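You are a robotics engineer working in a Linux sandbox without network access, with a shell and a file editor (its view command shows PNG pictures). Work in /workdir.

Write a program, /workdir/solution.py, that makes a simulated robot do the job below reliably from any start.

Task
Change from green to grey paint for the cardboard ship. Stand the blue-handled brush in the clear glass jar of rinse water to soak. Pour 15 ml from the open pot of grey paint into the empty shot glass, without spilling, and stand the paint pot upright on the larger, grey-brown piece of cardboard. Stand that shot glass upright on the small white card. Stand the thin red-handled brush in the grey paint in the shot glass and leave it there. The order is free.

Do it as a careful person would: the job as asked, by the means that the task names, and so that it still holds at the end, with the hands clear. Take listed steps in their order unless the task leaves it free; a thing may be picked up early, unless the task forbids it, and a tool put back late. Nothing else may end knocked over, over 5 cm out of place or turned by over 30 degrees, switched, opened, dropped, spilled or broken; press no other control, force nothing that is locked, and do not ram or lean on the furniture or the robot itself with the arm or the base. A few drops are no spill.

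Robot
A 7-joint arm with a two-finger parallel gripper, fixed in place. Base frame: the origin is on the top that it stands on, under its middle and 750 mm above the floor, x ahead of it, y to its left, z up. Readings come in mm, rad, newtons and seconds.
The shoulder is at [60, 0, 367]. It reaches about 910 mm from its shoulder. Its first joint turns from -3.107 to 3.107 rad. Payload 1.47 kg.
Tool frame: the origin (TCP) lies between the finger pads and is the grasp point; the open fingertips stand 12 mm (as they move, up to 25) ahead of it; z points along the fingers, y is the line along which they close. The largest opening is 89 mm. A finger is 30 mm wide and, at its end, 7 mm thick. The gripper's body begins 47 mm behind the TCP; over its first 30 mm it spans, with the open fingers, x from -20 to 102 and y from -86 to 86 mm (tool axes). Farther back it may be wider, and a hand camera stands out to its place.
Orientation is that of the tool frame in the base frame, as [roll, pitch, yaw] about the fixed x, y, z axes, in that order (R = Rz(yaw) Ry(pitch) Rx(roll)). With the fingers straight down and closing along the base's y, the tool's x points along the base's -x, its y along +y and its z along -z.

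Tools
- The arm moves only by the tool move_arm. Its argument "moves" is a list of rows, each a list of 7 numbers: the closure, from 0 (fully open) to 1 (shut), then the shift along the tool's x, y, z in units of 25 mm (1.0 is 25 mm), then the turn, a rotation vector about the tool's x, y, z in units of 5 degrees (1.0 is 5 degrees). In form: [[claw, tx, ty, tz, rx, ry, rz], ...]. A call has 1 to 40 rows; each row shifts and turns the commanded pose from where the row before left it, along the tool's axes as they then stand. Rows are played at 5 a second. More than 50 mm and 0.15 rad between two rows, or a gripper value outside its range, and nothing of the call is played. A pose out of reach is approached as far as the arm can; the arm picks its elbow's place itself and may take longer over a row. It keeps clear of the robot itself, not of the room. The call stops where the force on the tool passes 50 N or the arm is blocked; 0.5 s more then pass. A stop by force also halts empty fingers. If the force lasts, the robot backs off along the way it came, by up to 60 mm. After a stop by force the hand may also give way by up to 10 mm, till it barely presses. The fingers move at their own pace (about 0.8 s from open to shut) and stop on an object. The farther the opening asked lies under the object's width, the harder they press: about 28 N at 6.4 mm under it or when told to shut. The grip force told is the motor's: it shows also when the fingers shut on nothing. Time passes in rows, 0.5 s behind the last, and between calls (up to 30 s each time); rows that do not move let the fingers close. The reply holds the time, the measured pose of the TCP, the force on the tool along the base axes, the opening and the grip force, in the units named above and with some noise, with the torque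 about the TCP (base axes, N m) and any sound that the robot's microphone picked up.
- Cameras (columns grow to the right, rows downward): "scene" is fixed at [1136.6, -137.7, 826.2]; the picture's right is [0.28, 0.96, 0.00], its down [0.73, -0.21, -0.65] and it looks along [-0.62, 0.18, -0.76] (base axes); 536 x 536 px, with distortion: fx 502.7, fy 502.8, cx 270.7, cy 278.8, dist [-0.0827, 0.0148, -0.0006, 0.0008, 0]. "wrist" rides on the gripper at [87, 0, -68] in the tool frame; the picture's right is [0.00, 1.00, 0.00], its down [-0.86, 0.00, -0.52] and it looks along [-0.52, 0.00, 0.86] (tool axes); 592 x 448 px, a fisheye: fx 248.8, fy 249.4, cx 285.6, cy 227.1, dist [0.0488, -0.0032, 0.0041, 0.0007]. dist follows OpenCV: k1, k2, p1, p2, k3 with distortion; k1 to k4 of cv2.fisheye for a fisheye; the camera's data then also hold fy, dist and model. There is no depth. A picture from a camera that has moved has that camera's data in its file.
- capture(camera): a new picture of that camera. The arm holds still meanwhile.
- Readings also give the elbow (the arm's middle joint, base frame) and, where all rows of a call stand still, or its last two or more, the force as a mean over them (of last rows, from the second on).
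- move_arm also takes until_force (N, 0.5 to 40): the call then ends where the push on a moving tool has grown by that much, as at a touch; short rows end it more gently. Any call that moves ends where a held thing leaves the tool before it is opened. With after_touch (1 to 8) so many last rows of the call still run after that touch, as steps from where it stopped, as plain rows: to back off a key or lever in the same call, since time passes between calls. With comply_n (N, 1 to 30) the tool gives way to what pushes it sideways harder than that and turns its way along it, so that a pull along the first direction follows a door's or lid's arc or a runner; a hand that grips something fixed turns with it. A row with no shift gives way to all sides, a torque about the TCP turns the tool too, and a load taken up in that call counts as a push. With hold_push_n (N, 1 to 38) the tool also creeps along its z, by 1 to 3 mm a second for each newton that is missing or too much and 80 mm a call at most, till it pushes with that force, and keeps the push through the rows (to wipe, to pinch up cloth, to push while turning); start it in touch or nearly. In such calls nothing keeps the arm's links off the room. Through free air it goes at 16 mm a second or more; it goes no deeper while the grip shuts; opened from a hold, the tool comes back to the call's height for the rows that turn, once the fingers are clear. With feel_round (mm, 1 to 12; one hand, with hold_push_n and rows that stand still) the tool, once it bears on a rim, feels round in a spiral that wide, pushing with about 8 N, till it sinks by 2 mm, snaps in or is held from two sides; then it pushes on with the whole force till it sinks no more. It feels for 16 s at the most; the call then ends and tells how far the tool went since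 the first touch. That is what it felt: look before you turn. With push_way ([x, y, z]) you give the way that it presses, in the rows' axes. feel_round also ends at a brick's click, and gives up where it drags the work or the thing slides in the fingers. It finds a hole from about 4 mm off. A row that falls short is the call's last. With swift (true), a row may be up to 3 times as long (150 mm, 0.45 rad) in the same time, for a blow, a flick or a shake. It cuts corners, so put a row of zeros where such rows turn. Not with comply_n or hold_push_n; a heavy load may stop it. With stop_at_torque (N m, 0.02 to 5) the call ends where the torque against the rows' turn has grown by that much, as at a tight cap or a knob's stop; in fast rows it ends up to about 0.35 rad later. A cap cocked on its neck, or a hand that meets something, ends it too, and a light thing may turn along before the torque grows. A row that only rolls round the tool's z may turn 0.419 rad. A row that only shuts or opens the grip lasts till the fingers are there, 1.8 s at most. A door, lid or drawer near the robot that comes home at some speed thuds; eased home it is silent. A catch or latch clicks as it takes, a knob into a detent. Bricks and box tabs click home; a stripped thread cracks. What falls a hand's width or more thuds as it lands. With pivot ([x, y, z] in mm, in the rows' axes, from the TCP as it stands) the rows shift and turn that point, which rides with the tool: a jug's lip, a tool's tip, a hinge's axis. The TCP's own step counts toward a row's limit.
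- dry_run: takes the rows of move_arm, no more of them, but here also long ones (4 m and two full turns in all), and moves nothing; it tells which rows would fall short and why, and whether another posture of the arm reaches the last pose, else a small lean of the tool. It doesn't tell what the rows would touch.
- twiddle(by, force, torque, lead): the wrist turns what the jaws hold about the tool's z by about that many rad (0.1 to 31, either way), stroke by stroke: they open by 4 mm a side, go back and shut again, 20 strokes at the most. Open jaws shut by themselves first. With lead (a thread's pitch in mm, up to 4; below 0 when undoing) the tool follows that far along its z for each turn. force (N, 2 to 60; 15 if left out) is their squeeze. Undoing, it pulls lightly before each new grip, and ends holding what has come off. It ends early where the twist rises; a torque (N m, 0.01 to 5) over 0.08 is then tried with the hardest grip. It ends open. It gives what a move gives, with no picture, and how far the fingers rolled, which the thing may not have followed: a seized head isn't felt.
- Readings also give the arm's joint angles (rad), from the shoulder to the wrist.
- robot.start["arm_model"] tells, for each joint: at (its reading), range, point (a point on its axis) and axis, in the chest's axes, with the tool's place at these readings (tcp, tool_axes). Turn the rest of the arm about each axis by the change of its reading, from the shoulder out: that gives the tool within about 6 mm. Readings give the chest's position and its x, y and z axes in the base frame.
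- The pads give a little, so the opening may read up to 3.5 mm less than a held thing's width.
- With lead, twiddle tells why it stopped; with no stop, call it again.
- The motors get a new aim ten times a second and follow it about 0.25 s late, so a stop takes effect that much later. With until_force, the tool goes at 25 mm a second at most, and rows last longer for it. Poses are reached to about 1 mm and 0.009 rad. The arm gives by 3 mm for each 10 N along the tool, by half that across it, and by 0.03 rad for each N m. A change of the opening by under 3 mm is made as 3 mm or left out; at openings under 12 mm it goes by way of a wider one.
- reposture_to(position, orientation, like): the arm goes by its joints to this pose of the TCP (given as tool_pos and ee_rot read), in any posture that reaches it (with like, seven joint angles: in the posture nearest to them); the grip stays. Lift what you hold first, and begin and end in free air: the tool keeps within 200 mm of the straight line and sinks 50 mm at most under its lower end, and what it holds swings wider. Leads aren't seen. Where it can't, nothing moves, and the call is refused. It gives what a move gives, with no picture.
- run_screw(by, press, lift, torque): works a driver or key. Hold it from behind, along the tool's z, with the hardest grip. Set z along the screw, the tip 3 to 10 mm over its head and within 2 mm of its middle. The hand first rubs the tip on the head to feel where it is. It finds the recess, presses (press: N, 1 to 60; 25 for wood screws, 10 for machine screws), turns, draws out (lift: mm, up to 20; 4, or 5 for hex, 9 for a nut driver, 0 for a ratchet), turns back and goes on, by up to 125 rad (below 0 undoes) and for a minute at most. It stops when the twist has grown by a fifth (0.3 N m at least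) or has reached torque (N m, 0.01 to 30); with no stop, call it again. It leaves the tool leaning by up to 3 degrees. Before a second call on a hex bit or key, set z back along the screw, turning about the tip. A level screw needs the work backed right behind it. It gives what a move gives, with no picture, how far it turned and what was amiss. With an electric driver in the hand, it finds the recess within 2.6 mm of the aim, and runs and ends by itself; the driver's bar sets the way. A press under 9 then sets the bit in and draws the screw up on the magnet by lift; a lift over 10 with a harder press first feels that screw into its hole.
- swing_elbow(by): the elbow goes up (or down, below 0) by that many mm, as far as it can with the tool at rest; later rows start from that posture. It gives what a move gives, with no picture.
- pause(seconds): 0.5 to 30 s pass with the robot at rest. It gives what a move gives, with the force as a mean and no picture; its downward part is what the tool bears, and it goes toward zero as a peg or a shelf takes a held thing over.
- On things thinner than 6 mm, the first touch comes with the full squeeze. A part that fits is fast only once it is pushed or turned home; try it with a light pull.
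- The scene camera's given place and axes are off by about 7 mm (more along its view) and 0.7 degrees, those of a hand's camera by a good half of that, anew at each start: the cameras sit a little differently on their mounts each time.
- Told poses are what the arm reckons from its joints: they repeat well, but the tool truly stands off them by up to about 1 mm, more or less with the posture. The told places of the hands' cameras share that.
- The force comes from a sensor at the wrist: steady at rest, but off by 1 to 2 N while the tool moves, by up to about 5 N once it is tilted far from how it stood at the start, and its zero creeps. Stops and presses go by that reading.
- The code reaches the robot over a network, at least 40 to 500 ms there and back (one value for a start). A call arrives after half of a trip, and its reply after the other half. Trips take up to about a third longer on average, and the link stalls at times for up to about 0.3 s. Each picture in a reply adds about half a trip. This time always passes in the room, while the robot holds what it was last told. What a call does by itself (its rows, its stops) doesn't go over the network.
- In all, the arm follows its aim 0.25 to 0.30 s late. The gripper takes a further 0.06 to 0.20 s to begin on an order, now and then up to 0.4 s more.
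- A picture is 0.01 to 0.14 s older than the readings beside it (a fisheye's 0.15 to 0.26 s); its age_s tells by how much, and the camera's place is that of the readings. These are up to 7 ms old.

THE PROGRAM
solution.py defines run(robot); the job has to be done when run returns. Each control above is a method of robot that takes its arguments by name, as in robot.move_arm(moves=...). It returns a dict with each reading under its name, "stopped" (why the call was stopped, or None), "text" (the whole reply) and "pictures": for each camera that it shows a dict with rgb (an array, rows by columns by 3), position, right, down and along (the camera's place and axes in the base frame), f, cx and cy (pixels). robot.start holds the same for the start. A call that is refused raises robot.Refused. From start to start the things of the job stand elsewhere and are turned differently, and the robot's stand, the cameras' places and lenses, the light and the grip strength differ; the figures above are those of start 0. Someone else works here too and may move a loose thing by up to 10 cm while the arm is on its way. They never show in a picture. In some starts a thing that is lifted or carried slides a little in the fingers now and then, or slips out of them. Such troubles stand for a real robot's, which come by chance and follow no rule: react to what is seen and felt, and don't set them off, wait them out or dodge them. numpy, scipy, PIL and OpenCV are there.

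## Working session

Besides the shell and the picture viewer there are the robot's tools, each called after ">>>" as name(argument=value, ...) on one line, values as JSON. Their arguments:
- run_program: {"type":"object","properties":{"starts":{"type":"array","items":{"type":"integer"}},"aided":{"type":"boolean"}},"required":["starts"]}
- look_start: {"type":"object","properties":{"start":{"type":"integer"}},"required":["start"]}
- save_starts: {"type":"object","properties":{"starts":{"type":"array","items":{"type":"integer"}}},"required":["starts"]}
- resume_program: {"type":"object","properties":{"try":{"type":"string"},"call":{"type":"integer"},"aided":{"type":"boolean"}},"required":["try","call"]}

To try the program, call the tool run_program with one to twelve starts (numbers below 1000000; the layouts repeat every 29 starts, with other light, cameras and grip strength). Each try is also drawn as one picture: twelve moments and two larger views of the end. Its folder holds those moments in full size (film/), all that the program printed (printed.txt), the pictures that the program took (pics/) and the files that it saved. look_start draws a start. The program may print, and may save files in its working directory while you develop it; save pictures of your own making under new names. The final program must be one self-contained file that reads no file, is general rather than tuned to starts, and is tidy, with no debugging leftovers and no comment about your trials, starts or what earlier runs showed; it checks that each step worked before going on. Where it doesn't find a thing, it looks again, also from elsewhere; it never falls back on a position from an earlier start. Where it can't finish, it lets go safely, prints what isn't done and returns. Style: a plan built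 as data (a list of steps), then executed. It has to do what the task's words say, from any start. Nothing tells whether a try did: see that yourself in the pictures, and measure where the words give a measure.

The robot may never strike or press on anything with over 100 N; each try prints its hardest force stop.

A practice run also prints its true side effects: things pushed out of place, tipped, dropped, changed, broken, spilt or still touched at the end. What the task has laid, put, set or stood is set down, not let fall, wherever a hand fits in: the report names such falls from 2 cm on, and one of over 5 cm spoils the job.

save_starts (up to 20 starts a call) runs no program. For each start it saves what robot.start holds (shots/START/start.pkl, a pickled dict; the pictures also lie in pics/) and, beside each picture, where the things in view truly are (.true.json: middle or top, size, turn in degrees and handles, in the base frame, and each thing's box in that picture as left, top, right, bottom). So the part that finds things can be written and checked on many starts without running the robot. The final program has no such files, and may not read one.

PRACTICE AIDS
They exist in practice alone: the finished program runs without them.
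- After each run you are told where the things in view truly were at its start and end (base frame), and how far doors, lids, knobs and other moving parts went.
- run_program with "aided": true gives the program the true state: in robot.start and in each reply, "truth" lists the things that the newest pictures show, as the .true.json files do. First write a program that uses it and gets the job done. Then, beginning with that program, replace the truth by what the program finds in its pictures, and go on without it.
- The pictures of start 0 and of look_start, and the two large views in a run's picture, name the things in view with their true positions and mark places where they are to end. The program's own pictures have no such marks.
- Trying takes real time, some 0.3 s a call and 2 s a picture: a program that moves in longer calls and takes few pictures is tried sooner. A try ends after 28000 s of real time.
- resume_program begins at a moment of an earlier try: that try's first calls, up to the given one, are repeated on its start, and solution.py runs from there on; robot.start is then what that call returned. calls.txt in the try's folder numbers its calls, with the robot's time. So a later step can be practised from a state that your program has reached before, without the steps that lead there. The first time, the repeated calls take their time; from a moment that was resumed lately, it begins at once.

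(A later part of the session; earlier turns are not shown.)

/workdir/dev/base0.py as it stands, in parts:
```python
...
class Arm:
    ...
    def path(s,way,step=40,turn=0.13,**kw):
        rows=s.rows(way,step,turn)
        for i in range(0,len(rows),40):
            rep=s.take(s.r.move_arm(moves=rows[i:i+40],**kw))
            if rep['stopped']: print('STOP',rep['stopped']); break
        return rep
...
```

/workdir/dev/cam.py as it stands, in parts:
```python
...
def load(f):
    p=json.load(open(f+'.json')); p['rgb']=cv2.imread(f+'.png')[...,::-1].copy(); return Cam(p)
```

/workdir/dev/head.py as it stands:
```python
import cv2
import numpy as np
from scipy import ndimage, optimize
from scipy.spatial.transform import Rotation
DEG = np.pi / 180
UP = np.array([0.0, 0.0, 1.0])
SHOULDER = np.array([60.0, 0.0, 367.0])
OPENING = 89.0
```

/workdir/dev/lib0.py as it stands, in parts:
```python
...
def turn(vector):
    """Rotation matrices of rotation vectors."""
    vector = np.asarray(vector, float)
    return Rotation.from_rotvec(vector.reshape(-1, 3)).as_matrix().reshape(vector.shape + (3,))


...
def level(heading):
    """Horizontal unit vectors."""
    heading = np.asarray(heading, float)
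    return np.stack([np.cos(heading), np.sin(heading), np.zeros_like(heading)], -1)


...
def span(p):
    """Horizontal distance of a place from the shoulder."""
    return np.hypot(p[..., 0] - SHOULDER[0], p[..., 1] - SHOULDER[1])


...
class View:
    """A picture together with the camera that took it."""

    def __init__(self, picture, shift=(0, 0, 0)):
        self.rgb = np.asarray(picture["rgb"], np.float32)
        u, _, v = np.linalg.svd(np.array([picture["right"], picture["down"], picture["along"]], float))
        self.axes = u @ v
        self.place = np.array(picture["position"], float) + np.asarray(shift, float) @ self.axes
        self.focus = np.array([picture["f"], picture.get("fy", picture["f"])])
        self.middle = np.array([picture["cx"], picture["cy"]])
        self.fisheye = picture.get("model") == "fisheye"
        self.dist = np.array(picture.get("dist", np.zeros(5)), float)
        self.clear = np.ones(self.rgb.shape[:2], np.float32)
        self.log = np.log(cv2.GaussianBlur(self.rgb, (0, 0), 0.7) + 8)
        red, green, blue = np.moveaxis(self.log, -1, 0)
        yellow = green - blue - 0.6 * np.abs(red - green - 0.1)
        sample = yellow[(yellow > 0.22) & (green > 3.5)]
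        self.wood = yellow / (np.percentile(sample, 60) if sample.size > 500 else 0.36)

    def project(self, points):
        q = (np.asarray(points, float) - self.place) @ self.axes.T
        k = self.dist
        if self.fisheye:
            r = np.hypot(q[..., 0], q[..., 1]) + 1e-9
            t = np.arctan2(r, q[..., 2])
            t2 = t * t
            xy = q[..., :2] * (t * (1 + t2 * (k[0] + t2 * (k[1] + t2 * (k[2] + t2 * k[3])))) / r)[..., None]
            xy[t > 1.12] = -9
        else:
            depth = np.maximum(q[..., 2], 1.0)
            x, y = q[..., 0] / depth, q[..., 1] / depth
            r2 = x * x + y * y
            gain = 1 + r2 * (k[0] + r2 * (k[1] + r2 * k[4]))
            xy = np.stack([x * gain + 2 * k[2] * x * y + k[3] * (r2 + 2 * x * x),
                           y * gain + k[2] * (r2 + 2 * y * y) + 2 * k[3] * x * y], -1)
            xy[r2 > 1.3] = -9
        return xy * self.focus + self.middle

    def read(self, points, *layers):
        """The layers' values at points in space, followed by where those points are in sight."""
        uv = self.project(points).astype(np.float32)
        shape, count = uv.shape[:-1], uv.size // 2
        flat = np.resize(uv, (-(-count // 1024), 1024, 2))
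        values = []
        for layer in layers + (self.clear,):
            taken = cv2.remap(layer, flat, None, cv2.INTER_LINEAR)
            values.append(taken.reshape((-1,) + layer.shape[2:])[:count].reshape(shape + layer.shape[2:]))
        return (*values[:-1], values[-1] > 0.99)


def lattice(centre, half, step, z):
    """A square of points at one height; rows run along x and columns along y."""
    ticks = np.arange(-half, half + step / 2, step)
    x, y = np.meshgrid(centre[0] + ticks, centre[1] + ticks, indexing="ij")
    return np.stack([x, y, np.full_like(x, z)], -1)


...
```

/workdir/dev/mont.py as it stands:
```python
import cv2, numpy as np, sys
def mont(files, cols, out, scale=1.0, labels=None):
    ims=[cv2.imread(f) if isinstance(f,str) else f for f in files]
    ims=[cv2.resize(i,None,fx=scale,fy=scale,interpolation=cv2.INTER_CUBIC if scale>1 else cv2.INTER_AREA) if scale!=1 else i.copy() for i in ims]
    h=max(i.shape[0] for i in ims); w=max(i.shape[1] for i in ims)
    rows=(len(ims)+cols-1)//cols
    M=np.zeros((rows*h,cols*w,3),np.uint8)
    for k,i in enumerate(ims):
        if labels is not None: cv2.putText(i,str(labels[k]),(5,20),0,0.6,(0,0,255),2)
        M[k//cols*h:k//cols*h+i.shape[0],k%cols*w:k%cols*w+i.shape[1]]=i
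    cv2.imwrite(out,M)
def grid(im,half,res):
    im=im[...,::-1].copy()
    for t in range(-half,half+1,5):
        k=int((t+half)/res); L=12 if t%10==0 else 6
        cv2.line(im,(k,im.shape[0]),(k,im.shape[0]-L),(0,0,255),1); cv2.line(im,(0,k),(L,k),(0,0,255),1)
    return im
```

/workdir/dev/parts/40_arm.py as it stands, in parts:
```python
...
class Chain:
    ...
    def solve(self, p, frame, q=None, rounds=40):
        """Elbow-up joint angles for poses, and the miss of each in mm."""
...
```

>>> run_program(starts=[1,3,9,11,12,18,20,22], aided=true)

```text
start 1: the program ran to its end; ended at 52 s after 26 calls; force stops 0; side effects: none; picture: runs/008_start1/film.png
truly, at the start (base frame, mm): flat paint brush middle [492.0, 337.0, 4.0], turned 38.0 degrees; rinse jar middle [560.0, -18.0, 43.0], turned -1.0 degrees; grey paint pot middle [342.0, 287.0, 25.0], turned 153.0 degrees; empty shot glass middle [432.0, 377.0, 25.0], turned -167.0 degrees; cardboard test panel middle [192.0, 314.0, 1.0], turned -76.0 degrees; white name card middle [636.0, 586.0, 1.0], turned -125.0 degrees; round paint brush middle [291.0, 124.0, 3.0], turned 100.0 degrees; green paint bottle cap middle [477.0, -102.0, 100.0], turned -135.0 degrees; green paint bottle middle [477.0, -102.0, 52.0], turned -135.0 degrees; red paint pot cap middle [279.0, -18.0, 48.0], turned -135.0 degrees; brush pot middle [499.0, -251.0, 63.0], turned -135.0 degrees; grey paint pot cap middle [368.0, -85.0, 6.0], turned -135.0 degrees; red paint pot middle [279.0, -18.0, 25.0], turned -135.0 degrees; hair dryer mains plug middle [494.0, -409.0, 130.0], turned -135.0 degrees; sponge middle [707.0, 0.0, 16.0]
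truly, at the end (base frame, mm): flat paint brush middle [492.0, 337.0, 4.0], turned 38.0 degrees; grey paint pot middle [342.0, 287.0, 25.0], turned 153.0 degrees; empty shot glass middle [432.0, 377.0, 25.0], turned -167.0 degrees; cardboard test panel middle [192.0, 314.0, 1.0], turned -76.0 degrees; white name card middle [636.0, 586.0, 1.0], turned -125.0 degrees; round paint brush middle [291.0, 124.0, 3.0], turned 100.0 degrees; red flag middle [669.0, 338.0, 188.0], turned -140.0 degrees; shot glass of paint middle [638.0, 456.0, 25.0], turned -135.0 degrees; gun turret middle [742.0, 414.0, 99.0], turned to 45.0 degrees (shut 0.0, open 70.0); cardboard ship middle [685.0, 353.0, 93.0], turned -140.0 degrees
truly, parts that move: dryer switch slides from 0 (shut) to 22 (open) mm: -0 at the start, -0 to -0 on the way, -0 at the end; glue gun switch slides from 0 (shut) to 12 (open) mm: 0 at the start, 0 to 0 on the way, 0 at the end; hot glue stick in the gun slides from 0 (shut) to 46 (open) mm: 0 at the start, 0 to 0 on the way, 0 at the end; glue gun trigger slides from 0 (shut) to 11 (open) mm: -0 at the start, -0 to -0 on the way, -0 at the end; gun turret turns from 0 (shut) to 70 (open) degrees: 45 at the start, 45 to 45 on the way, 45 at the end
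0 61

start 3: the program ran to its end; ended at 51 s after 29 calls; force stops 0; side effects: none; picture: runs/008_start3/film.png
truly, at the start (base frame, mm): flat paint brush middle [571.0, 433.0, 4.0], turned 46.0 degrees; rinse jar middle [555.0, 216.0, 43.0], turned 96.0 degrees; grey paint pot middle [289.0, 371.0, 25.0], turned -10.0 degrees; empty shot glass middle [523.0, 648.0, 25.0], turned -90.0 degrees; cardboard test panel middle [144.0, 299.0, 1.0], turned 152.0 degrees; white name card middle [442.0, 582.0, 1.0], turned 100.0 degrees; round paint brush middle [497.0, 140.0, 3.0], turned 142.0 degrees
truly, at the end (base frame, mm): flat paint brush middle [571.0, 433.0, 4.0], turned 46.0 degrees; rinse jar middle [555.0, 216.0, 43.0], turned 96.0 degrees; grey paint pot middle [289.0, 371.0, 25.0], turned -10.0 degrees; empty shot glass middle [523.0, 648.0, 25.0], turned -90.0 degrees; cardboard test panel middle [144.0, 299.0, 1.0], turned 152.0 degrees; white name card middle [442.0, 582.0, 1.0], turned 100.0 degrees; round paint brush middle [497.0, 140.0, 3.0], turned 142.0 degrees; red flag middle [740.0, 409.0, 188.0], turned -141.0 degrees; sponge middle [778.0, 71.0, 16.0]; green paint bottle cap middle [548.0, -32.0, 100.0], turned -135.0 degrees; cardboard ship middle [756.0, 424.0, 93.0], turned -141.0 degrees; green paint bottle middle [548.0, -32.0, 52.0], turned -135.0 degrees; gun turret middle [813.0, 485.0, 99.0], turned to 45.0 degrees (shut 0.0, open 70.0)
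truly, parts that move: dryer switch slides from 0 (shut) to 22 (open) mm: -0 at the start, -0 to -0 on the way, -0 at the end; hot glue stick in the gun slides from 0 (shut) to 46 (open) mm: 0 at the start, 0 to 0 on the way, 0 at the end; glue gun trigger slides from 0 (shut) to 11 (open) mm: -0 at the start, -0 to -0 on the way, -0 at the end; glue gun switch slides from 0 (shut) to 12 (open) mm: 0 at the start, 0 to 0 on the way, 0 at the end; gun turret turns from 0 (shut) to 70 (open) degrees: 45 at the start, 45 to 45 on the way, 45 at the end
5 60

start 9: the program ran to its end; ended at 50 s after 27 calls; force stops 0; side effects: none; picture: runs/008_start9/film.png
truly, at the start (base frame, mm): flat paint brush middle [647.0, 83.0, 4.0], turned -168.0 degrees; rinse jar middle [245.0, -173.0, 43.0], turned 167.0 degrees; grey paint pot middle [411.0, -36.0, 25.0], turned -48.0 degrees; empty shot glass middle [511.0, 5.0, 25.0], turned 8.0 degrees; cardboard test panel middle [252.0, 20.0, 1.0], turned 23.0 degrees; white name card middle [889.0, -86.0, 1.0], turned -169.0 degrees; round paint brush middle [382.0, -201.0, 3.0], turned 54.0 degrees; green paint bottle cap middle [215.0, -410.0, 100.0], turned 180.0 degrees; green paint bottle middle [215.0, -410.0, 52.0], turned 180.0 degrees; sponge middle [450.0, -500.0, 16.0]; brush pot middle [125.0, -530.0, 63.0], turned 180.0 degrees; grey paint pot cap middle [150.0, -320.0, 6.0], turned 180.0 degrees; red paint pot cap middle [135.0, -210.0, 48.0], turned 180.0 degrees; red flag middle [662.0, -234.0, 188.0], turned 174.0 degrees; red paint pot middle [135.0, -210.0, 25.0], turned 180.0 degrees
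truly, at the end (base frame, mm): flat paint brush middle [647.0, 83.0, 4.0], turned -168.0 degrees; rinse jar middle [245.0, -173.0, 43.0], turned 167.0 degrees; grey paint pot middle [411.0, -36.0, 25.0], turned -48.0 degrees; empty shot glass middle [511.0, 5.0, 25.0], turned 8.0 degrees; cardboard test panel middle [252.0, 20.0, 1.0], turned 23.0 degrees; white name card middle [889.0, -86.0, 1.0], turned -169.0 degrees; round paint brush middle [382.0, -201.0, 3.0], turned 54.0 degrees; shot glass of paint middle [724.0, -129.0, 25.0], turned 180.0 degrees; red flag middle [662.0, -234.0, 188.0], turned 174.0 degrees; gun turret middle [768.0, -233.0, 99.0], turned to 45.0 degrees (shut 0.0, open 70.0); cardboard ship middle [684.0, -235.0, 93.0], turned 174.0 degrees
truly, parts that move: gun turret turns from 0 (shut) to 70 (open) degrees: 45 at the start, 45 to 45 on the way, 45 at the end
-55 14

start 11: the program ran to its end; ended at 40 s after 27 calls; force stops 0; side effects: none; picture: runs/008_start11/film.png
truly, at the start (base frame, mm): flat paint brush middle [792.0, 33.0, 4.0], turned -86.0 degrees; rinse jar middle [657.0, -409.0, 43.0], turned 177.0 degrees; grey paint pot middle [638.0, -9.0, 25.0], turned 10.0 degrees; empty shot glass middle [912.0, 47.0, 25.0], turned 132.0 degrees; cardboard test panel middle [359.0, 107.0, 1.0], turned -133.0 degrees; white name card middle [706.0, 102.0, 1.0], turned -65.0 degrees; round paint brush middle [449.0, -290.0, 3.0], turned -104.0 degrees; green paint bottle cap middle [365.0, -410.0, 100.0], turned 180.0 degrees; red paint pot cap middle [285.0, -210.0, 48.0], turned 180.0 degrees; red paint pot middle [285.0, -210.0, 25.0], turned 180.0 degrees; green paint bottle middle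 [365.0, -410.0, 52.0], turned 180.0 degrees; grey paint pot cap middle [300.0, -320.0, 6.0], turned -180.0 degrees
truly, at the end (base frame, mm): flat paint brush middle [792.0, 33.0, 4.0], turned -86.0 degrees; rinse jar middle [657.0, -409.0, 43.0], turned 177.0 degrees; grey paint pot middle [638.0, -9.0, 25.0], turned 10.0 degrees; empty shot glass middle [912.0, 47.0, 25.0], turned 132.0 degrees; cardboard test panel middle [359.0, 107.0, 1.0], turned -133.0 degrees; white name card middle [706.0, 102.0, 1.0], turned -65.0 degrees; round paint brush middle [449.0, -290.0, 3.0], turned -104.0 degrees; red flag middle [812.0, -234.0, 188.0], turned 174.0 degrees; shot glass of paint middle [874.0, -129.0, 25.0], turned 180.0 degrees; gun turret middle [918.0, -232.0, 99.0], turned to 45.0 degrees (shut 0.0, open 70.0)
truly, parts that move: dryer switch slides from 0 (shut) to 22 (open) mm: -0 at the start, -0 to -0 on the way, -0 at the end; gun turret turns from 0 (shut) to 70 (open) degrees: 45 at the start, 45 to 45 on the way, 45 at the end
-53 14

start 12: the program ran to its end; ended at 47 s after 28 calls; force stops 0; side effects: none; picture: runs/008_start12/film.png
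truly, at the start (base frame, mm): flat paint brush middle [587.0, -110.0, 4.0], turned -7.0 degrees; rinse jar middle [338.0, -227.0, 43.0], turned -63.0 degrees; grey paint pot middle [411.0, 99.0, 25.0], turned 75.0 degrees; empty shot glass middle [476.0, 34.0, 25.0], turned -81.0 degrees; cardboard test panel middle [350.0, 10.0, 1.0], turned 180.0 degrees; white name card middle [883.0, -63.0, 1.0], turned -78.0 degrees; round paint brush middle [256.0, 25.0, 3.0], turned -96.0 degrees; green paint bottle cap middle [265.0, -410.0, 100.0], turned 180.0 degrees; red flag middle [712.0, -234.0, 188.0], turned 174.0 degrees; red paint pot cap middle [185.0, -210.0, 48.0], turned 180.0 degrees; green paint bottle middle [265.0, -410.0, 52.0], turned 180.0 degrees; red paint pot middle [185.0, -210.0, 25.0], turned 180.0 degrees; grey paint pot cap middle [200.0, -320.0, 6.0], turned 180.0 degrees; sponge middle [500.0, -500.0, 16.0]
truly, at the end (base frame, mm): flat paint brush middle [587.0, -110.0, 4.0], turned -7.0 degrees; rinse jar middle [338.0, -227.0, 43.0], turned -63.0 degrees; grey paint pot middle [411.0, 99.0, 25.0], turned 75.0 degrees; empty shot glass middle [476.0, 34.0, 25.0], turned -81.0 degrees; cardboard test panel middle [350.0, 10.0, 1.0], turned 180.0 degrees; white name card middle [883.0, -63.0, 1.0], turned -78.0 degrees; round paint brush middle [256.0, 25.0, 3.0], turned -96.0 degrees; shot glass of paint middle [774.0, -129.0, 25.0], turned 180.0 degrees; red flag middle [712.0, -234.0, 188.0], turned 174.0 degrees; gun turret middle [818.0, -233.0, 99.0], turned to 45.0 degrees (shut 0.0, open 70.0); cardboard ship middle [734.0, -235.0, 93.0], turned 174.0 degrees
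truly, parts that move: dryer switch slides from 0 (shut) to 22 (open) mm: -0 at the start, -0 to -0 on the way, -0 at the end; gun turret turns from 0 (shut) to 70 (open) degrees: 45 at the start, 45 to 45 on the way, 45 at the end
-54 14

start 18: the program ran to its end; ended at 65 s after 30 calls; force stops 0; side effects: none; picture: runs/008_start18/film.png
truly, at the start (base frame, mm): flat paint brush middle [371.0, -355.0, 4.0], turned -138.0 degrees; rinse jar middle [0.0, -334.0, 43.0], turned -104.0 degrees; grey paint pot middle [463.0, -433.0, 25.0], turned -31.0 degrees; empty shot glass middle [395.0, -474.0, 25.0], turned -26.0 degrees; cardboard test panel middle [263.0, -175.0, 1.0], turned -54.0 degrees; white name card middle [673.0, -542.0, 1.0], turned 47.0 degrees; round paint brush middle [158.0, -235.0, 3.0], turned -68.0 degrees; green paint bottle cap middle [-138.0, -442.0, 100.0], turned 135.0 degrees; red paint pot cap middle [-53.0, -244.0, 48.0], turned 135.0 degrees; green paint bottle middle [-138.0, -442.0, 52.0], turned 135.0 degrees; red paint pot middle [-53.0, -244.0, 25.0], turned 135.0 degrees; grey paint pot cap middle [-120.0, -332.0, 6.0], turned 135.0 degrees; brush pot middle [-286.0, -463.0, 63.0], turned 135.0 degrees; sponge middle [-35.0, -672.0, 16.0]; hair dryer middle [-183.0, -151.0, 28.0], turned 135.0 degrees; dryer switch middle [-198.0, -106.0, 50.0], slid to -0.0 (shut 0.0, open 22.0)
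truly, at the end (base frame, mm): flat paint brush middle [371.0, -355.0, 4.0], turned -138.0 degrees; rinse jar middle [0.0, -334.0, 43.0], turned -104.0 degrees; grey paint pot middle [463.0, -433.0, 25.0], turned -31.0 degrees; empty shot glass middle [395.0, -474.0, 25.0], turned -26.0 degrees; cardboard test panel middle [263.0, -175.0, 1.0], turned -54.0 degrees; white name card middle [673.0, -542.0, 1.0], turned 47.0 degrees; round paint brush middle [158.0, -235.0, 3.0], turned -68.0 degrees; shot glass of paint middle [420.0, -603.0, 25.0], turned 135.0 degrees; red flag middle [303.0, -634.0, 188.0], turned 129.0 degrees; gun turret middle [379.0, -707.0, 99.0], turned to 45.0 degrees (shut 0.0, open 70.0)
truly, parts that move: dryer switch slides from 0 (shut) to 22 (open) mm: -0 at the start, -0 to -0 on the way, -0 at the end; gun turret turns from 0 (shut) to 70 (open) degrees: 45 at the start, 45 to 45 on the way, 45 at the end
-98 -34

start 20: the program ran to its end; ended at 40 s after 27 calls; force stops 0; side effects: none; picture: runs/008_start20/film.png
truly, at the start (base frame, mm): flat paint brush middle [453.0, -3.0, 4.0], turned -94.0 degrees; rinse jar middle [352.0, 4.0, 43.0], turned -86.0 degrees; grey paint pot middle [533.0, 132.0, 25.0], turned -17.0 degrees; empty shot glass middle [393.0, -153.0, 25.0], turned -77.0 degrees; cardboard test panel middle [222.0, 122.0, 1.0], turned 18.0 degrees; white name card middle [869.0, 8.0, 1.0], turned -18.0 degrees; round paint brush middle [310.0, -271.0, 3.0], turned 100.0 degrees
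truly, at the end (base frame, mm): flat paint brush middle [453.0, -3.0, 4.0], turned -94.0 degrees; rinse jar middle [352.0, 4.0, 43.0], turned -86.0 degrees; grey paint pot middle [533.0, 132.0, 25.0], turned -17.0 degrees; empty shot glass middle [393.0, -153.0, 25.0], turned -77.0 degrees; cardboard test panel middle [222.0, 122.0, 1.0], turned 18.0 degrees; white name card middle [869.0, 8.0, 1.0], turned -18.0 degrees; round paint brush middle [310.0, -271.0, 3.0], turned 100.0 degrees; sponge middle [450.0, -500.0, 16.0]; red flag middle [662.0, -234.0, 188.0], turned 174.0 degrees; green paint bottle cap middle [215.0, -410.0, 100.0], turned 180.0 degrees; cardboard ship middle [684.0, -235.0, 93.0], turned 174.0 degrees; gun turret middle [768.0, -233.0, 99.0], turned to 45.0 degrees (shut 0.0, open 70.0); green paint bottle middle [215.0, -410.0, 52.0], turned 180.0 degrees
truly, parts that move: dryer switch slides from 0 (shut) to 22 (open) mm: -0 at the start, -0 to -0 on the way, -0 at the end; gun turret turns from 0 (shut) to 70 (open) degrees: 45 at the start, 45 to 45 on the way, 45 at the end
-57 13

start 22: the program ran to its end; ended at 47 s after 28 calls; force stops 0; side effects: none; picture: runs/008_start22/film.png
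truly, at the start (base frame, mm): flat paint brush middle [559.0, 435.0, 4.0], turned 49.0 degrees; rinse jar middle [631.0, 6.0, 43.0], turned -83.0 degrees; grey paint pot middle [363.0, 465.0, 25.0], turned 102.0 degrees; empty shot glass middle [417.0, 407.0, 25.0], turned -162.0 degrees; cardboard test panel middle [204.0, 377.0, 1.0], turned 44.0 degrees; white name card middle [477.0, 673.0, 1.0], turned -105.0 degrees; round paint brush middle [398.0, 94.0, 3.0], turned -47.0 degrees; red flag middle [740.0, 409.0, 188.0], turned -140.0 degrees; red paint pot cap middle [350.0, 53.0, 48.0], turned -135.0 degrees; red paint pot middle [350.0, 53.0, 25.0], turned -135.0 degrees
truly, at the end (base frame, mm): flat paint brush middle [559.0, 435.0, 4.0], turned 49.0 degrees; rinse jar middle [631.0, 6.0, 43.0], turned -83.0 degrees; white name card middle [477.0, 673.0, 1.0], turned -105.0 degrees; round paint brush middle [398.0, 94.0, 3.0], turned -47.0 degrees; sponge middle [778.0, 71.0, 16.0]; green paint bottle cap middle [548.0, -32.0, 100.0], turned -135.0 degrees; green paint bottle middle [548.0, -32.0, 52.0], turned -135.0 degrees; red flag middle [740.0, 409.0, 188.0], turned -140.0 degrees; brush pot middle [569.0, -180.0, 63.0], turned -135.0 degrees; grey paint pot cap middle [438.0, -14.0, 6.0], turned -135.0 degrees; cardboard ship middle [756.0, 424.0, 93.0], turned -140.0 degrees
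truly, parts that move: dryer switch slides from 0 (shut) to 22 (open) mm: -0 at the start, -0 to -0 on the way, -0 at the end; glue gun switch slides from 0 (shut) to 12 (open) mm: 0 at the start, 0 to 0 on the way, 0 at the end; glue gun trigger slides from 0 (shut) to 11 (open) mm: -0 at the start, -0 to -0 on the way, -0 at the end; hot glue stick in the gun slides from 0 (shut) to 46 (open) mm: 0 at the start, 0 to 0 on the way, 0 at the end; gun turret turns from 0 (shut) to 70 (open) degrees: 45 at the start, 45 to 45 on the way, 45 at the end
-4 56
```

```bash
cd /workdir; cat dev/head.py dev/parts/10* dev/parts/20* dev/parts/40* > dev/lib0.py; cat > dev/t_cal.py <<'E'
import sys,pickle,time,glob; sys.path.insert(0,'dev')
from lib0 import *
np.set_printoptions(precision=2,suppress=True,linewidth=150)
def mounted(v,x):
    import copy; w=copy.copy(v); w.place=v.place+x[:3]@v.axes; w.axes=turn(x[3:]/300).T@v.axes; return w
def align(views):
    g=lattice(SHOULDER,900,4,0).reshape(-1,3); g=g[(span(g)>200)&(span(g)<900)]
    ok=[]
    for v in views:
        v.clear[270:]=0
        m=cv2.erode((v.wood>0.45).astype(np.float32),np.ones((11,11)))
        val,seen=v.read(g,m); ok.append(seen&(val>0.99)&(np.linalg.norm(g[:,:2]-v.place[:2],axis=1)<330))
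    ok=np.array(ok); keep=ok.sum(0)>=2; g=g[keep]; ok=ok[:,keep]
    x=np.zeros(6)
    for s in (2.0,1.2,0.8):
        hp=[cv2.GaussianBlur(v.log[...,1],(0,0),s)-cv2.GaussianBlur(v.log[...,1],(0,0),2*s) for v in views]
        def res(x):
            A=np.zeros(ok.shape)
            for i,v in enumerate(views): A[i,ok[i]]=mounted(v,x).read(g[ok[i]],hp[i])[0]
            return (A-A.sum(0)/ok.sum(0))[ok]
        for it in range(8):
            r=res(x); J=np.array([(res(x+e*0.5)-res(x-e*0.5)) for e in np.eye(6)]).T
            w=1/(1+(r/(3*np.median(np.abs(r))))**2)
            dx=-np.linalg.solve(J.T@(J*w[:,None]),J.T@(w*r)); x=x+1.5*dx
        print(s,x,np.median(np.abs(r)).round(4),dx.round(2))
    return x
if __name__=='__main__':
    out={}
    for f in sorted(glob.glob('runs/008_*/log.pkl')):
        D=pickle.load(open(f,'rb')); t=time.time(); print(f)
        out[f]=align([View(l['pic']) for l in D['log']])
    pickle.dump(out,open('dev/cal.pkl','wb')); print(time.time()-t)
E
python3 dev/t_cal.py | grep -v '^2.0'
python3 - <<'E'
import sys,pickle; sys.path.insert(0,'dev')
from lib0 import *
D=pickle.load(open('runs/008_start9/log.pkl','rb'))
m=np.max([l['pic']['rgb'] for l in D['log']],0); md=np.median([l['pic']['rgb'] for l in D['log']],0)
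im=np.vstack([np.uint8(255*(x[255:420,60:510,::-1]/255)**0.5) for x in (m,md)])
cv2.imwrite('view/a.png',cv2.resize(im,None,fx=3,fy=3,interpolation=cv2.INTER_CUBIC))
E
```

```text
runs/008_start1/log.pkl
1.2 [-0.24  0.61 -2.8  -1.31  0.24 -1.43] 0.0013 [-0.03  0.05  0.03  0.02  0.01 -0.01]
0.8 [-0.24  1.18 -2.57 -1.01  0.18 -1.64] 0.0011 [-0.01  0.02  0.02  0.    0.   -0.01]
runs/008_start11/log.pkl
1.2 [ 1.29 -3.25 -6.28 -1.7   0.02  0.01] 0.0019 [ 0.08 -0.11 -0.05 -0.04 -0.03  0.01]
0.8 [ 1.64 -2.85 -6.34 -1.27 -0.09  0.05] 0.0017 [ 0.04 -0.01 -0.02  0.   -0.02  0.  ]
runs/008_start12/log.pkl
1.2 [ 0.1  -2.73  0.61 -1.18  1.44 -0.96] 0.0011 [ 0.03 -0.02 -0.   -0.01  0.01  0.02]
0.8 [ 0.92 -2.72  0.6  -1.04  1.3  -0.8 ] 0.001 [ 0.07 -0.02 -0.01 -0.01 -0.01  0.01]
runs/008_start18/log.pkl
1.2 [-1.96 -2.86 -2.76 -2.91  1.92 -0.62] 0.0017 [ 0.05  0.02  0.    0.01 -0.01  0.  ]
0.8 [-1.86 -2.36 -2.67 -2.62  1.94 -0.64] 0.0016 [ 0.02  0.03  0.01  0.02 -0.01 -0.  ]
runs/008_start20/log.pkl
1.2 [-1.82 -1.61  7.17  0.09  0.18 -1.05] 0.0014 [-0.05  0.07  0.02  0.04  0.01 -0.02]
0.8 [-2.14 -1.28  7.54  0.18  0.19 -1.36] 0.0013 [-0.02 -0.01  0.01 -0.02 -0.   -0.01]
runs/008_start22/log.pkl
1.2 [-2.05  0.84 -3.41  0.26 -0.25  1.67] 0.0021 [-0.04  0.04 -0.01  0.05  0.02 -0.01]
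0.8 [-2.1   1.12 -3.26  0.58 -0.31  1.55] 0.0019 [ 0.02  0.02 -0.01  0.02 -0.02 -0.01]
runs/008_start3/log.pkl
1.2 [-0.59 -1.56 -0.76 -1.32  0.06 -0.37] 0.0018 [ 0.    0.04  0.    0.04 -0.   -0.01]
0.8 [-0.68 -1.37 -0.71 -1.09  0.02 -0.5 ] 0.0016 [-0.01  0.   -0.01  0.01  0.   -0.01]
runs/008_start9/log.pkl
1.2 [ 2.14  2.87  0.96  0.67  0.51 -1.47] 0.0019 [ 0.02 -0.03  0.   -0.03  0.01  0.02]
0.8 [ 2.3   3.03  1.12  0.76  0.62 -1.28] 0.0018 [0.02 0.01 0.   0.   0.01 0.01]
6.9499499797821045
```

View /workdir/view/a.png

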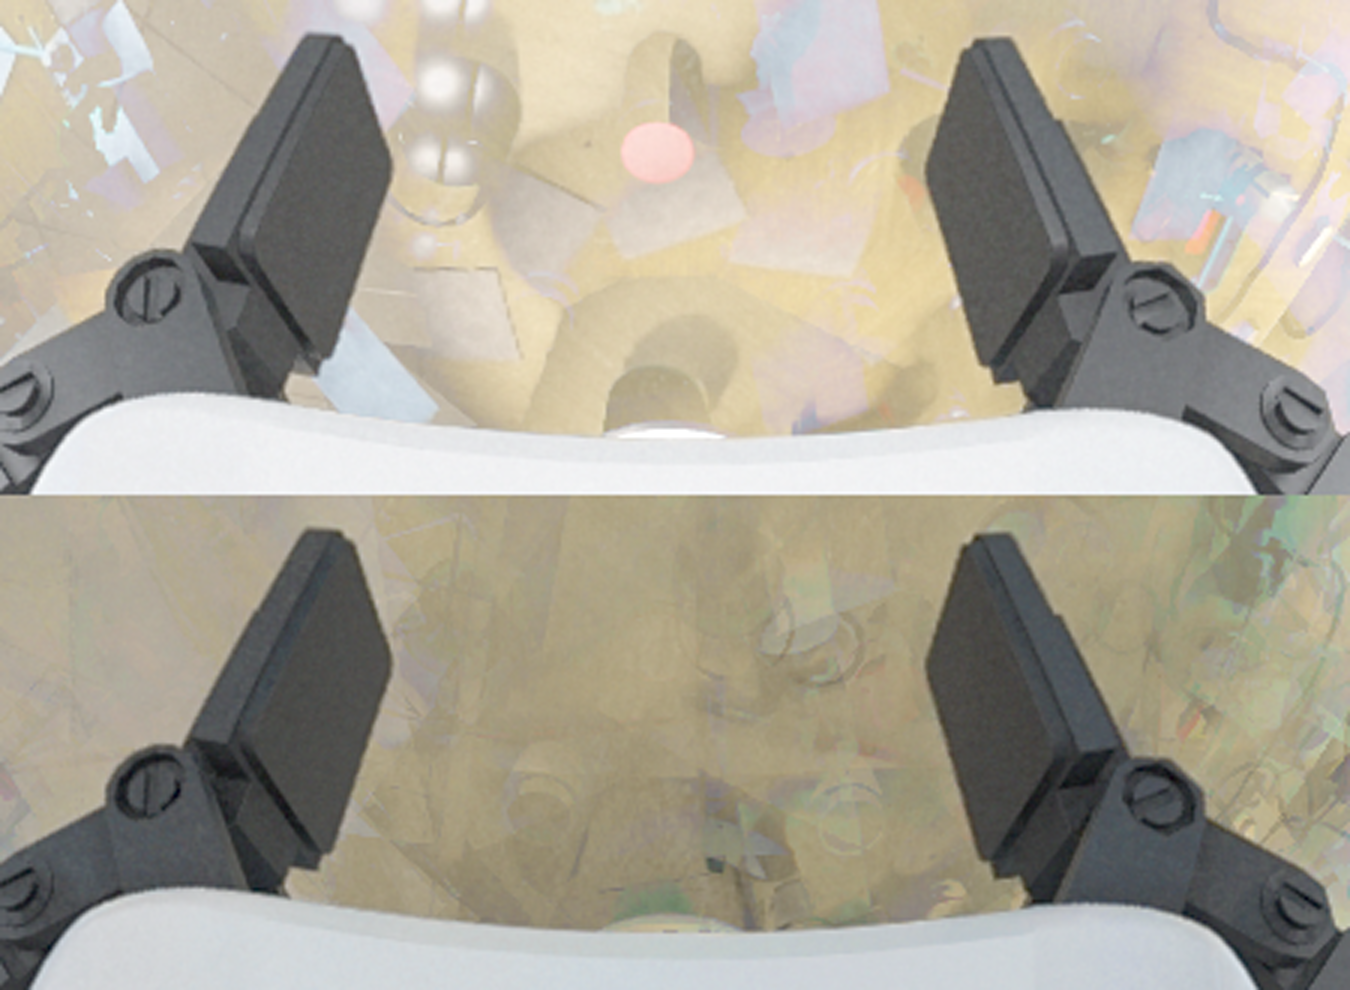

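```bash
cd /workdir; cat > dev/t_fing.py <<'E'
import sys,pickle,time,glob; sys.path.insert(0,'dev')
from t_cal import *
cal=pickle.load(open('dev/cal.pkl','rb'))
def outline(w,b=15,t=12,c=7,da=0):
    a=w/2+da; P=[];N=[]
    for s in (1,-1):
        for x in np.linspace(-12,11,10): P.append((x,s*a,t)); N.append((0,-s*.7,.7))
        for z in np.linspace(-16,9,10): P.append((-b,s*a,z)); N.append((-.7,-s*.7,0))
        for y in np.linspace(3,5.5,5): P.append((b,s*(a+y),t)); N.append((.7,0,.7))
        for z in np.linspace(1,9,5): P.append((b,s*(a+c),z)); N.append((.7,s*.7,0))
    return np.array(P),np.array(N)
def edges(v,img,p,F,P,N,reach):
    ts=np.arange(-reach,reach+.01,0.1)
    val=v.read(p+(P[:,None]+N[:,None]*ts[:,None])@F.T,img)[0]
    g=ndimage.gaussian_filter1d(val,3,axis=1,order=1); k=g.argmax(1)
    return ts[k]
for f,x in cal.items():
    D=pickle.load(open(f,'rb')); L=D['log']; views=[View(l['pic']) for l in L]
    img=np.max([v.rgb.mean(2) for v in views],0); img=np.minimum(img,np.float32(90))
    v=mounted(views[0],x); P,N=outline(L[0]['w'])
    e=edges(v,img,L[0]['p'],L[0]['R'],P,N,3)
    print(f[9:16],np.array([np.median(e[a+o:b+o]) for o in (0,30) for a,b in ((0,10),(10,20),(20,25),(25,30))]))
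E
python3 dev/t_fing.py
```

```text
start1/ [-3.  -3.  -1.2  1.1  1.7  1.2  0.6 -0.6]
start11 [ 1.   2.2 -2.7 -2.7 -2.2 -1.2 -2.7 -0.3]
start12 [ 0.95  1.35 -0.9  -1.3  -2.4  -2.3  -1.2   1.6 ]
start18 [-1.85 -0.8  -2.    0.5  -1.35 -0.25 -2.1   0.  ]
start20 [-3.   -3.   -2.5   0.8   1.4   1.85 -0.4  -1.  ]
start22 [-3.   -2.7  -2.6   1.8   1.75  2.6  -2.3  -2.7 ]
start3/ [-1.7 -2.1  0.2  1.8 -0.9 -1.4  0.5  1.2]
start9/ [-1.2  -1.3  -0.1   1.4  -0.5  -0.55 -0.2   0.8 ]
```

```bash
cd /workdir; cat > dev/parts/25_calib.py <<'E'
def mount_error(views, p, frame, width):
    """How far the hand's camera sits from its told place (its own axes), from the open fingers' outline."""
    bright = np.minimum(np.max([view.rgb.mean(2) for view in views], 0), np.float32(90))
    edge, outward, half = [], [], width / 2
    for s in (1, -1):
        for run_, normal in (([(x, s * half, 12) for x in np.linspace(-12, 11, 12)], (0, -0.7 * s, 0.7)),
                             ([(-15, s * half, z) for z in np.linspace(-16, 9, 12)], (-0.7, -0.7 * s, 0)),
                             ([(15, s * (half + y), 12) for y in np.linspace(3, 5.5, 8)], (0.7, 0, 0.7)),
                             ([(15, s * (half + 7), z) for z in np.linspace(1, 9, 6)], (0.7, 0.7 * s, 0))):
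            edge += run_
            outward += [normal] * len(run_)
    edge, outward = p + np.array(edge) @ frame.T, np.array(outward) @ frame.T
    view, best = views[-1], np.zeros(3)
    for step, count, gap in ((1.5, 9, 1.5), (0.5, 4, 0.7), (0.15, 5, 0.4)):
        ticks = step * np.arange(-count, count + 1)
        shifts = best + np.stack(np.meshgrid(ticks, ticks, ticks), -1).reshape(-1, 3)
        seen = edge - (shifts @ view.axes)[:, None]
        contrast = view.read(seen + gap * outward, bright)[0] - view.read(seen - gap * outward, bright)[0]
        best = shifts[np.argmax(contrast.mean(1))]
    return best


E
cat dev/head.py dev/parts/10* dev/parts/2* dev/parts/40* > dev/lib0.py; cat > dev/t_fing.py <<'E'
import sys,pickle,time,glob; sys.path.insert(0,'dev')
from t_cal import *
cal=pickle.load(open('dev/cal.pkl','rb'))
for f,x in cal.items():
    D=pickle.load(open(f,'rb')); L=D['log']; views=[View(l['pic']) for l in L]; l=L[-1]; s=D['start']
    F=Rotation.from_euler('xyz',s['ee_rot']).as_matrix()
    v=mounted(views[-1],x); eq=views[-1].axes@(l['p']-views[-1].place)-v.axes@(l['p']-v.place)
    print(f[9:16],mount_error(views,l['p'],l['R'],l['w']),mount_error([View(s['pictures']['wrist'])],np.array(s['tool_pos']),F,s['gripper_width']),eq, l['R'].T@(views[-1].place-l['p']))
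A=[]
for i in range(40):
    s=pickle.load(open(f'shots/{i}/start.pkl','rb')); F=Rotation.from_euler('xyz',s['ee_rot']).as_matrix()
    A.append(mount_error([View(s['pictures']['wrist'])],np.array(s['tool_pos']),F,s['gripper_width']))
print(np.mean(A,0),np.median(A,0),np.std(A,0),np.abs(A).max(0))
E
python3 dev/t_fing.py
```

```text
start1/ [-1.8   2.    1.35] [-1.5   3.45  1.5 ] [ 0.03  1.53 -2.7 ] [ 85.52  -0.25 -67.69]
start11 [ 2.2 -4.3 -6.8] [ 2.  -5.8 -7.1] [ 1.6  -2.39 -6.52] [ 87.2   -0.03 -66.99]
start12 [ 2.2 -2.5  2. ] [ 2.85 -4.35  1.5 ] [ 1.47 -2.36  0.46] [ 87.25   0.37 -67.09]
start18 [-0.2 -1.8 -0.3] [-1.65 -1.5  -0.35] [-1.09 -1.44 -3.04] [ 86.29  -0.86 -67.77]
start20 [-7.15  0.15 11.65] [-4.65  0.35 11.85] [-1.89 -1.33  7.56] [ 86.4    1.8  -67.43]
start22 [-6.15  0.   -0.65] [-4.2  -1.35 -1.85] [-2.41  0.92 -3.19] [ 87.46   1.28 -67.44]
start3/ [-2.65 -1.15  2.85] [-1.65  1.2   3.3 ] [-0.61 -1.   -0.85] [ 85.42   0.89 -68.44]
start9/ [2.35 1.85 3.8 ] [4.  4.  4.5] [2.66 2.79 1.21] [ 85.44   1.18 -68.22]
[0.11 0.08 1.47] [-0.57  0.15  1.5 ] [2.94 2.08 4.87] [ 9.5  5.8 15.5]
```

```bash
cd /workdir; cat > dev/t_fing.py <<'E'
import sys,pickle,time,glob; sys.path.insert(0,'dev')
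from t_cal import *
cal=pickle.load(open('dev/cal.pkl','rb'))
for f,x in cal.items():
    D=pickle.load(open(f,'rb')); L=D['log']; views=[View(l['pic']) for l in L]; l=L[-1]; s=D['start']
    F=Rotation.from_euler('xyz',s['ee_rot']).as_matrix(); v0=View(s['pictures']['wrist']); p0=np.array(s['tool_pos'])
    pc=v0.axes@(p0-v0.place); Fc=v0.axes@F; w=views[-1]
    v=mounted(w,x); eq=w.axes@(l['p']-w.place)-v.axes@(l['p']-v.place)
    print(f[9:16],mount_error(views,w.place+pc@w.axes,w.axes.T@Fc,l['w']),mount_error([v0],p0,F,s['gripper_width']),eq, F.T@(v0.place-p0))
print(np.array([l['R'].T@(View(l['pic']).place-l['p']) for l in L]).T)
E
python3 dev/t_fing.py
```

```text
start1/ [-1.5   3.35  1.55] [-1.5   3.45  1.5 ] [ 0.03  1.53 -2.7 ] [ 86.9  -0.8 -67.3]
start11 [ 2.   -5.95 -7.1 ] [ 2.  -5.8 -7.1] [ 1.6  -2.39 -6.52] [ 85.8    0.33 -67.4 ]
start12 [ 2.7  -4.3   1.35] [ 2.85 -4.35  1.5 ] [ 1.47 -2.36  0.46] [ 85.47  -0.14 -67.37]
start18 [-1.85 -1.65 -0.3 ] [-1.65 -1.5  -0.35] [-1.09 -1.44 -3.04] [ 86.6    0.82 -67.5 ]
start20 [-4.65  0.5  12.15] [-4.65  0.35 11.85] [-1.89 -1.33  7.56] [ 87.    -0.68 -67.5 ]
start22 [-4.2  -1.45 -1.8 ] [-4.2  -1.35 -1.85] [-2.41  0.92 -3.19] [ 85.7   -0.51 -67.4 ]
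start3/ [-1.5   1.6   3.65] [-1.65  1.2   3.3 ] [-0.61 -1.   -0.85] [ 87.9   -0.28 -67.4 ]
start9/ [4.   3.85 4.3 ] [4.  4.  4.5] [2.66 2.79 1.21] [ 87.5  -0.6 -67.5]
[[ 86.7   85.81  85.38  85.15  85.53  85.44  85.54  86.13  86.27  85.41  85.44]
 [  0.98   1.82   1.17  -0.12  -0.83   1.12   0.67   1.2    0.87   1.21   1.18]
 [-67.38 -68.01 -67.74 -67.98 -67.46 -68.29 -67.87 -67.33 -67.6  -67.82 -68.22]]
```

```bash
cd /workdir; python3 - <<'E'
s=open('dev/parts/20_view.py').read()
s=s.replace('''    def __init__(self, picture, shift=(0, 0, 0)):''','''    def __init__(self, picture, p, frame, width, mount):
        self.p, self.frame, self.width = p, frame, width''')
s=s.replace('''        self.place = np.array(picture["position"], float) + np.asarray(shift, float) @ self.axes
''','''        self.place = p + frame @ mount
''')
a=s.index('        self.fisheye ='); b=s.index('        self.log =')
s=s[:a]+'''        self.dist = np.array(picture["dist"], float)
        self.clear = np.ones(self.rgb.shape[:2], np.float32)
'''+s[b:]
a=s.index('    def project'); b=s.index('    def read')
s=s[:a]+'''    def project(self, points):
        q = (np.asarray(points, float) - self.place) @ self.axes.T
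        r = np.hypot(q[..., 0], q[..., 1]) + 1e-9
        t = np.arctan2(r, q[..., 2])
        gain = t * np.polyval([*self.dist[3::-1], 1], t * t) / r
        uv = q[..., :2] * gain[..., None] * self.focus + self.middle
        uv[t > 1.1] = -1000
        return uv

    def hide(self, low, high):
        """Marks a box, given in the tool's axes, as blocking the sight."""
        ticks = [np.linspace(a, b, 6) for a, b in zip(low, high)]
        uv = self.project(self.p + np.stack(np.meshgrid(*ticks), -1).reshape(-1, 3) @ self.frame.T)
        uv = uv[uv[:, 0] > -999]
        if len(uv) > 2:
            cv2.fillConvexPoly(self.clear, cv2.convexHull(uv.round().astype(np.int32)), 0)

    def hide_hand(self, margin):
        half, m = self.width / 2, margin
        self.hide((-20, -60, -75), (20 + m, 60, -47 + m))
        self.clear[int(self.project([self.p + self.frame @ (20 + m, 0, -47 + m)])[0, 1]):] = 0
        tip = fingertip(self.width)
        for s in (1, -1):
            self.hide((-16 - m, s * (half - m), tip - 38), (16 + m, s * (half + 10 + m), tip + m))
            self.hide((-16 - m, s * (half + 2 - m), tip - 60), (18 + m, s * (half + 22 + m), tip - 36 + m))
            self.hide((-16, s * half, tip - 75), (18 + m, s * (half + 50), tip - 50 + m))

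'''+s[b:]
open('dev/parts/20_view.py','w').write(s)
s=open('dev/parts/10_geometry.py').read()
s+='''def fingertip(width):
    """How far the fingertips stand ahead of the TCP."""
    return np.interp(width, [0, 22, 44, 67, OPENING], [25, 24.5, 22.5, 18.5, 12])


'''
open('dev/parts/10_geometry.py','w').write(s)
s=open('dev/parts/25_calib.py').read()
s=s.replace("def mount_error(views, p, frame, width):",'def camera_mount(views):').replace('''"""How far the hand's camera sits from its told place (its own axes), from the open fingers' outline."""''','''"""Where the camera truly sits in the tool frame, from the outline of the open fingers."""
    view = views[-1]''').replace("[], [], width / 2","[], [], view.width / 2 + 0.7")
s=s.replace("    edge, outward = p + np.array(edge) @ frame.T, np.array(outward) @ frame.T\n    view, best = views[-1], np.zeros(3)","    edge, outward = view.p + np.array(edge) @ view.frame.T, np.array(outward) @ view.frame.T\n    best = np.zeros(3)")
s=s.replace("    return best\n","    return (view.place + best @ view.axes - view.p) @ view.frame\n")
open('dev/parts/25_calib.py','w').write(s)
E
echo 'MOUNT = np.array([87.0, 0.0, -68.0])' >> dev/head.py
cat > dev/data.py <<'E'
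import sys,pickle,glob,json,time; sys.path.insert(0,'/workdir/dev')
from lib0 import *
from mont import *
np.set_printoptions(precision=2,suppress=True,linewidth=170)
def mk(l,mount=MOUNT,m=2):
    v=View(l['pic'],l['p'],l['R'],l['w'],mount); v.hide_hand(m); return v
def load(f,n=11):
    D=pickle.load(open(f,'rb')); L=D['log'] if isinstance(D,dict) else D
    S=[l for l in L if l['w']>87 and l['pic']['model']=='fisheye'][:n]
    mount=camera_mount([mk(l) for l in S])
    T={}
    for l in L[::-1]:
        for t in l.get('truth') or []: T[t['name']]=t
    return L,mount,T
def bgr(x): return np.uint8(np.clip(x,0,255))[...,::-1].copy()
E
cat dev/head.py dev/parts/10* dev/parts/2* > dev/lib0.py
python3 - <<'E'
import sys; sys.path.insert(0,'dev')
from data import *
L,mount,T=load('runs/003_start0/log.pkl',30); print(mount,[l['tag'] for l in L])
ims=[]
for tag,name in (('red','round paint brush'),('blue','flat paint brush')):
    v=mk([l for l in L if l['tag']==tag][0],mount); t=T[name]; u=level(t['yaw']*DEG)
    P=np.array(t['centre'])+np.arange(-140,140,.2)[None,:,None]*u+np.arange(-15,15,.2)[:,None,None]*np.cross(u,UP)
    im=bgr(v.read(P,v.rgb)[0])
    for k in range(0,1400,50): cv2.line(im,(k,0),(k,20 if (k-700)%250==0 else 8),(0,0,255),1)
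    ims.append(im)
row=[]
for tag in ('survey','claw0.5','claw0.9'):
    v=mk([l for l in L if l['tag']==tag][0],mount); im=bgr(255*(v.rgb/255)**.6); im[v.clear==0,2]+=40; row.append(im[230:,60:526])
ims.append(cv2.resize(np.hstack(row),(1400,218)))
row=[]
for s in (12,20):
    L,mount,T=load(f'runs/008_start{s}/log.pkl'); V=[mk(l,mount) for l in L]; g=lattice((560,-150),455,1.3,1)[:700,:700]
    A=[]
    for v in V:
        c,seen=v.read(g,v.rgb); c[~(seen&(np.linalg.norm(g[...,:2]-v.place[:2],axis=-1)<430))]=np.nan; A.append(c)
    import warnings; warnings.simplefilter('ignore'); row.append(bgr(np.nan_to_num(np.nanmedian(A,0))))
ims.append(np.hstack(row))
cv2.imwrite('view/a.png',np.vstack(ims))
E
```

```text
[ 87.95   0.36 -64.74] ['survey', 'pot top', 'pot side', 'claw0.25', 'claw0.5', 'claw0.75', 'claw0.9', 'claw1.0', '', 'pre', 'at', '', 'lift', 'glass top', 'glass side', 'red', 'blue', 'jar']
```

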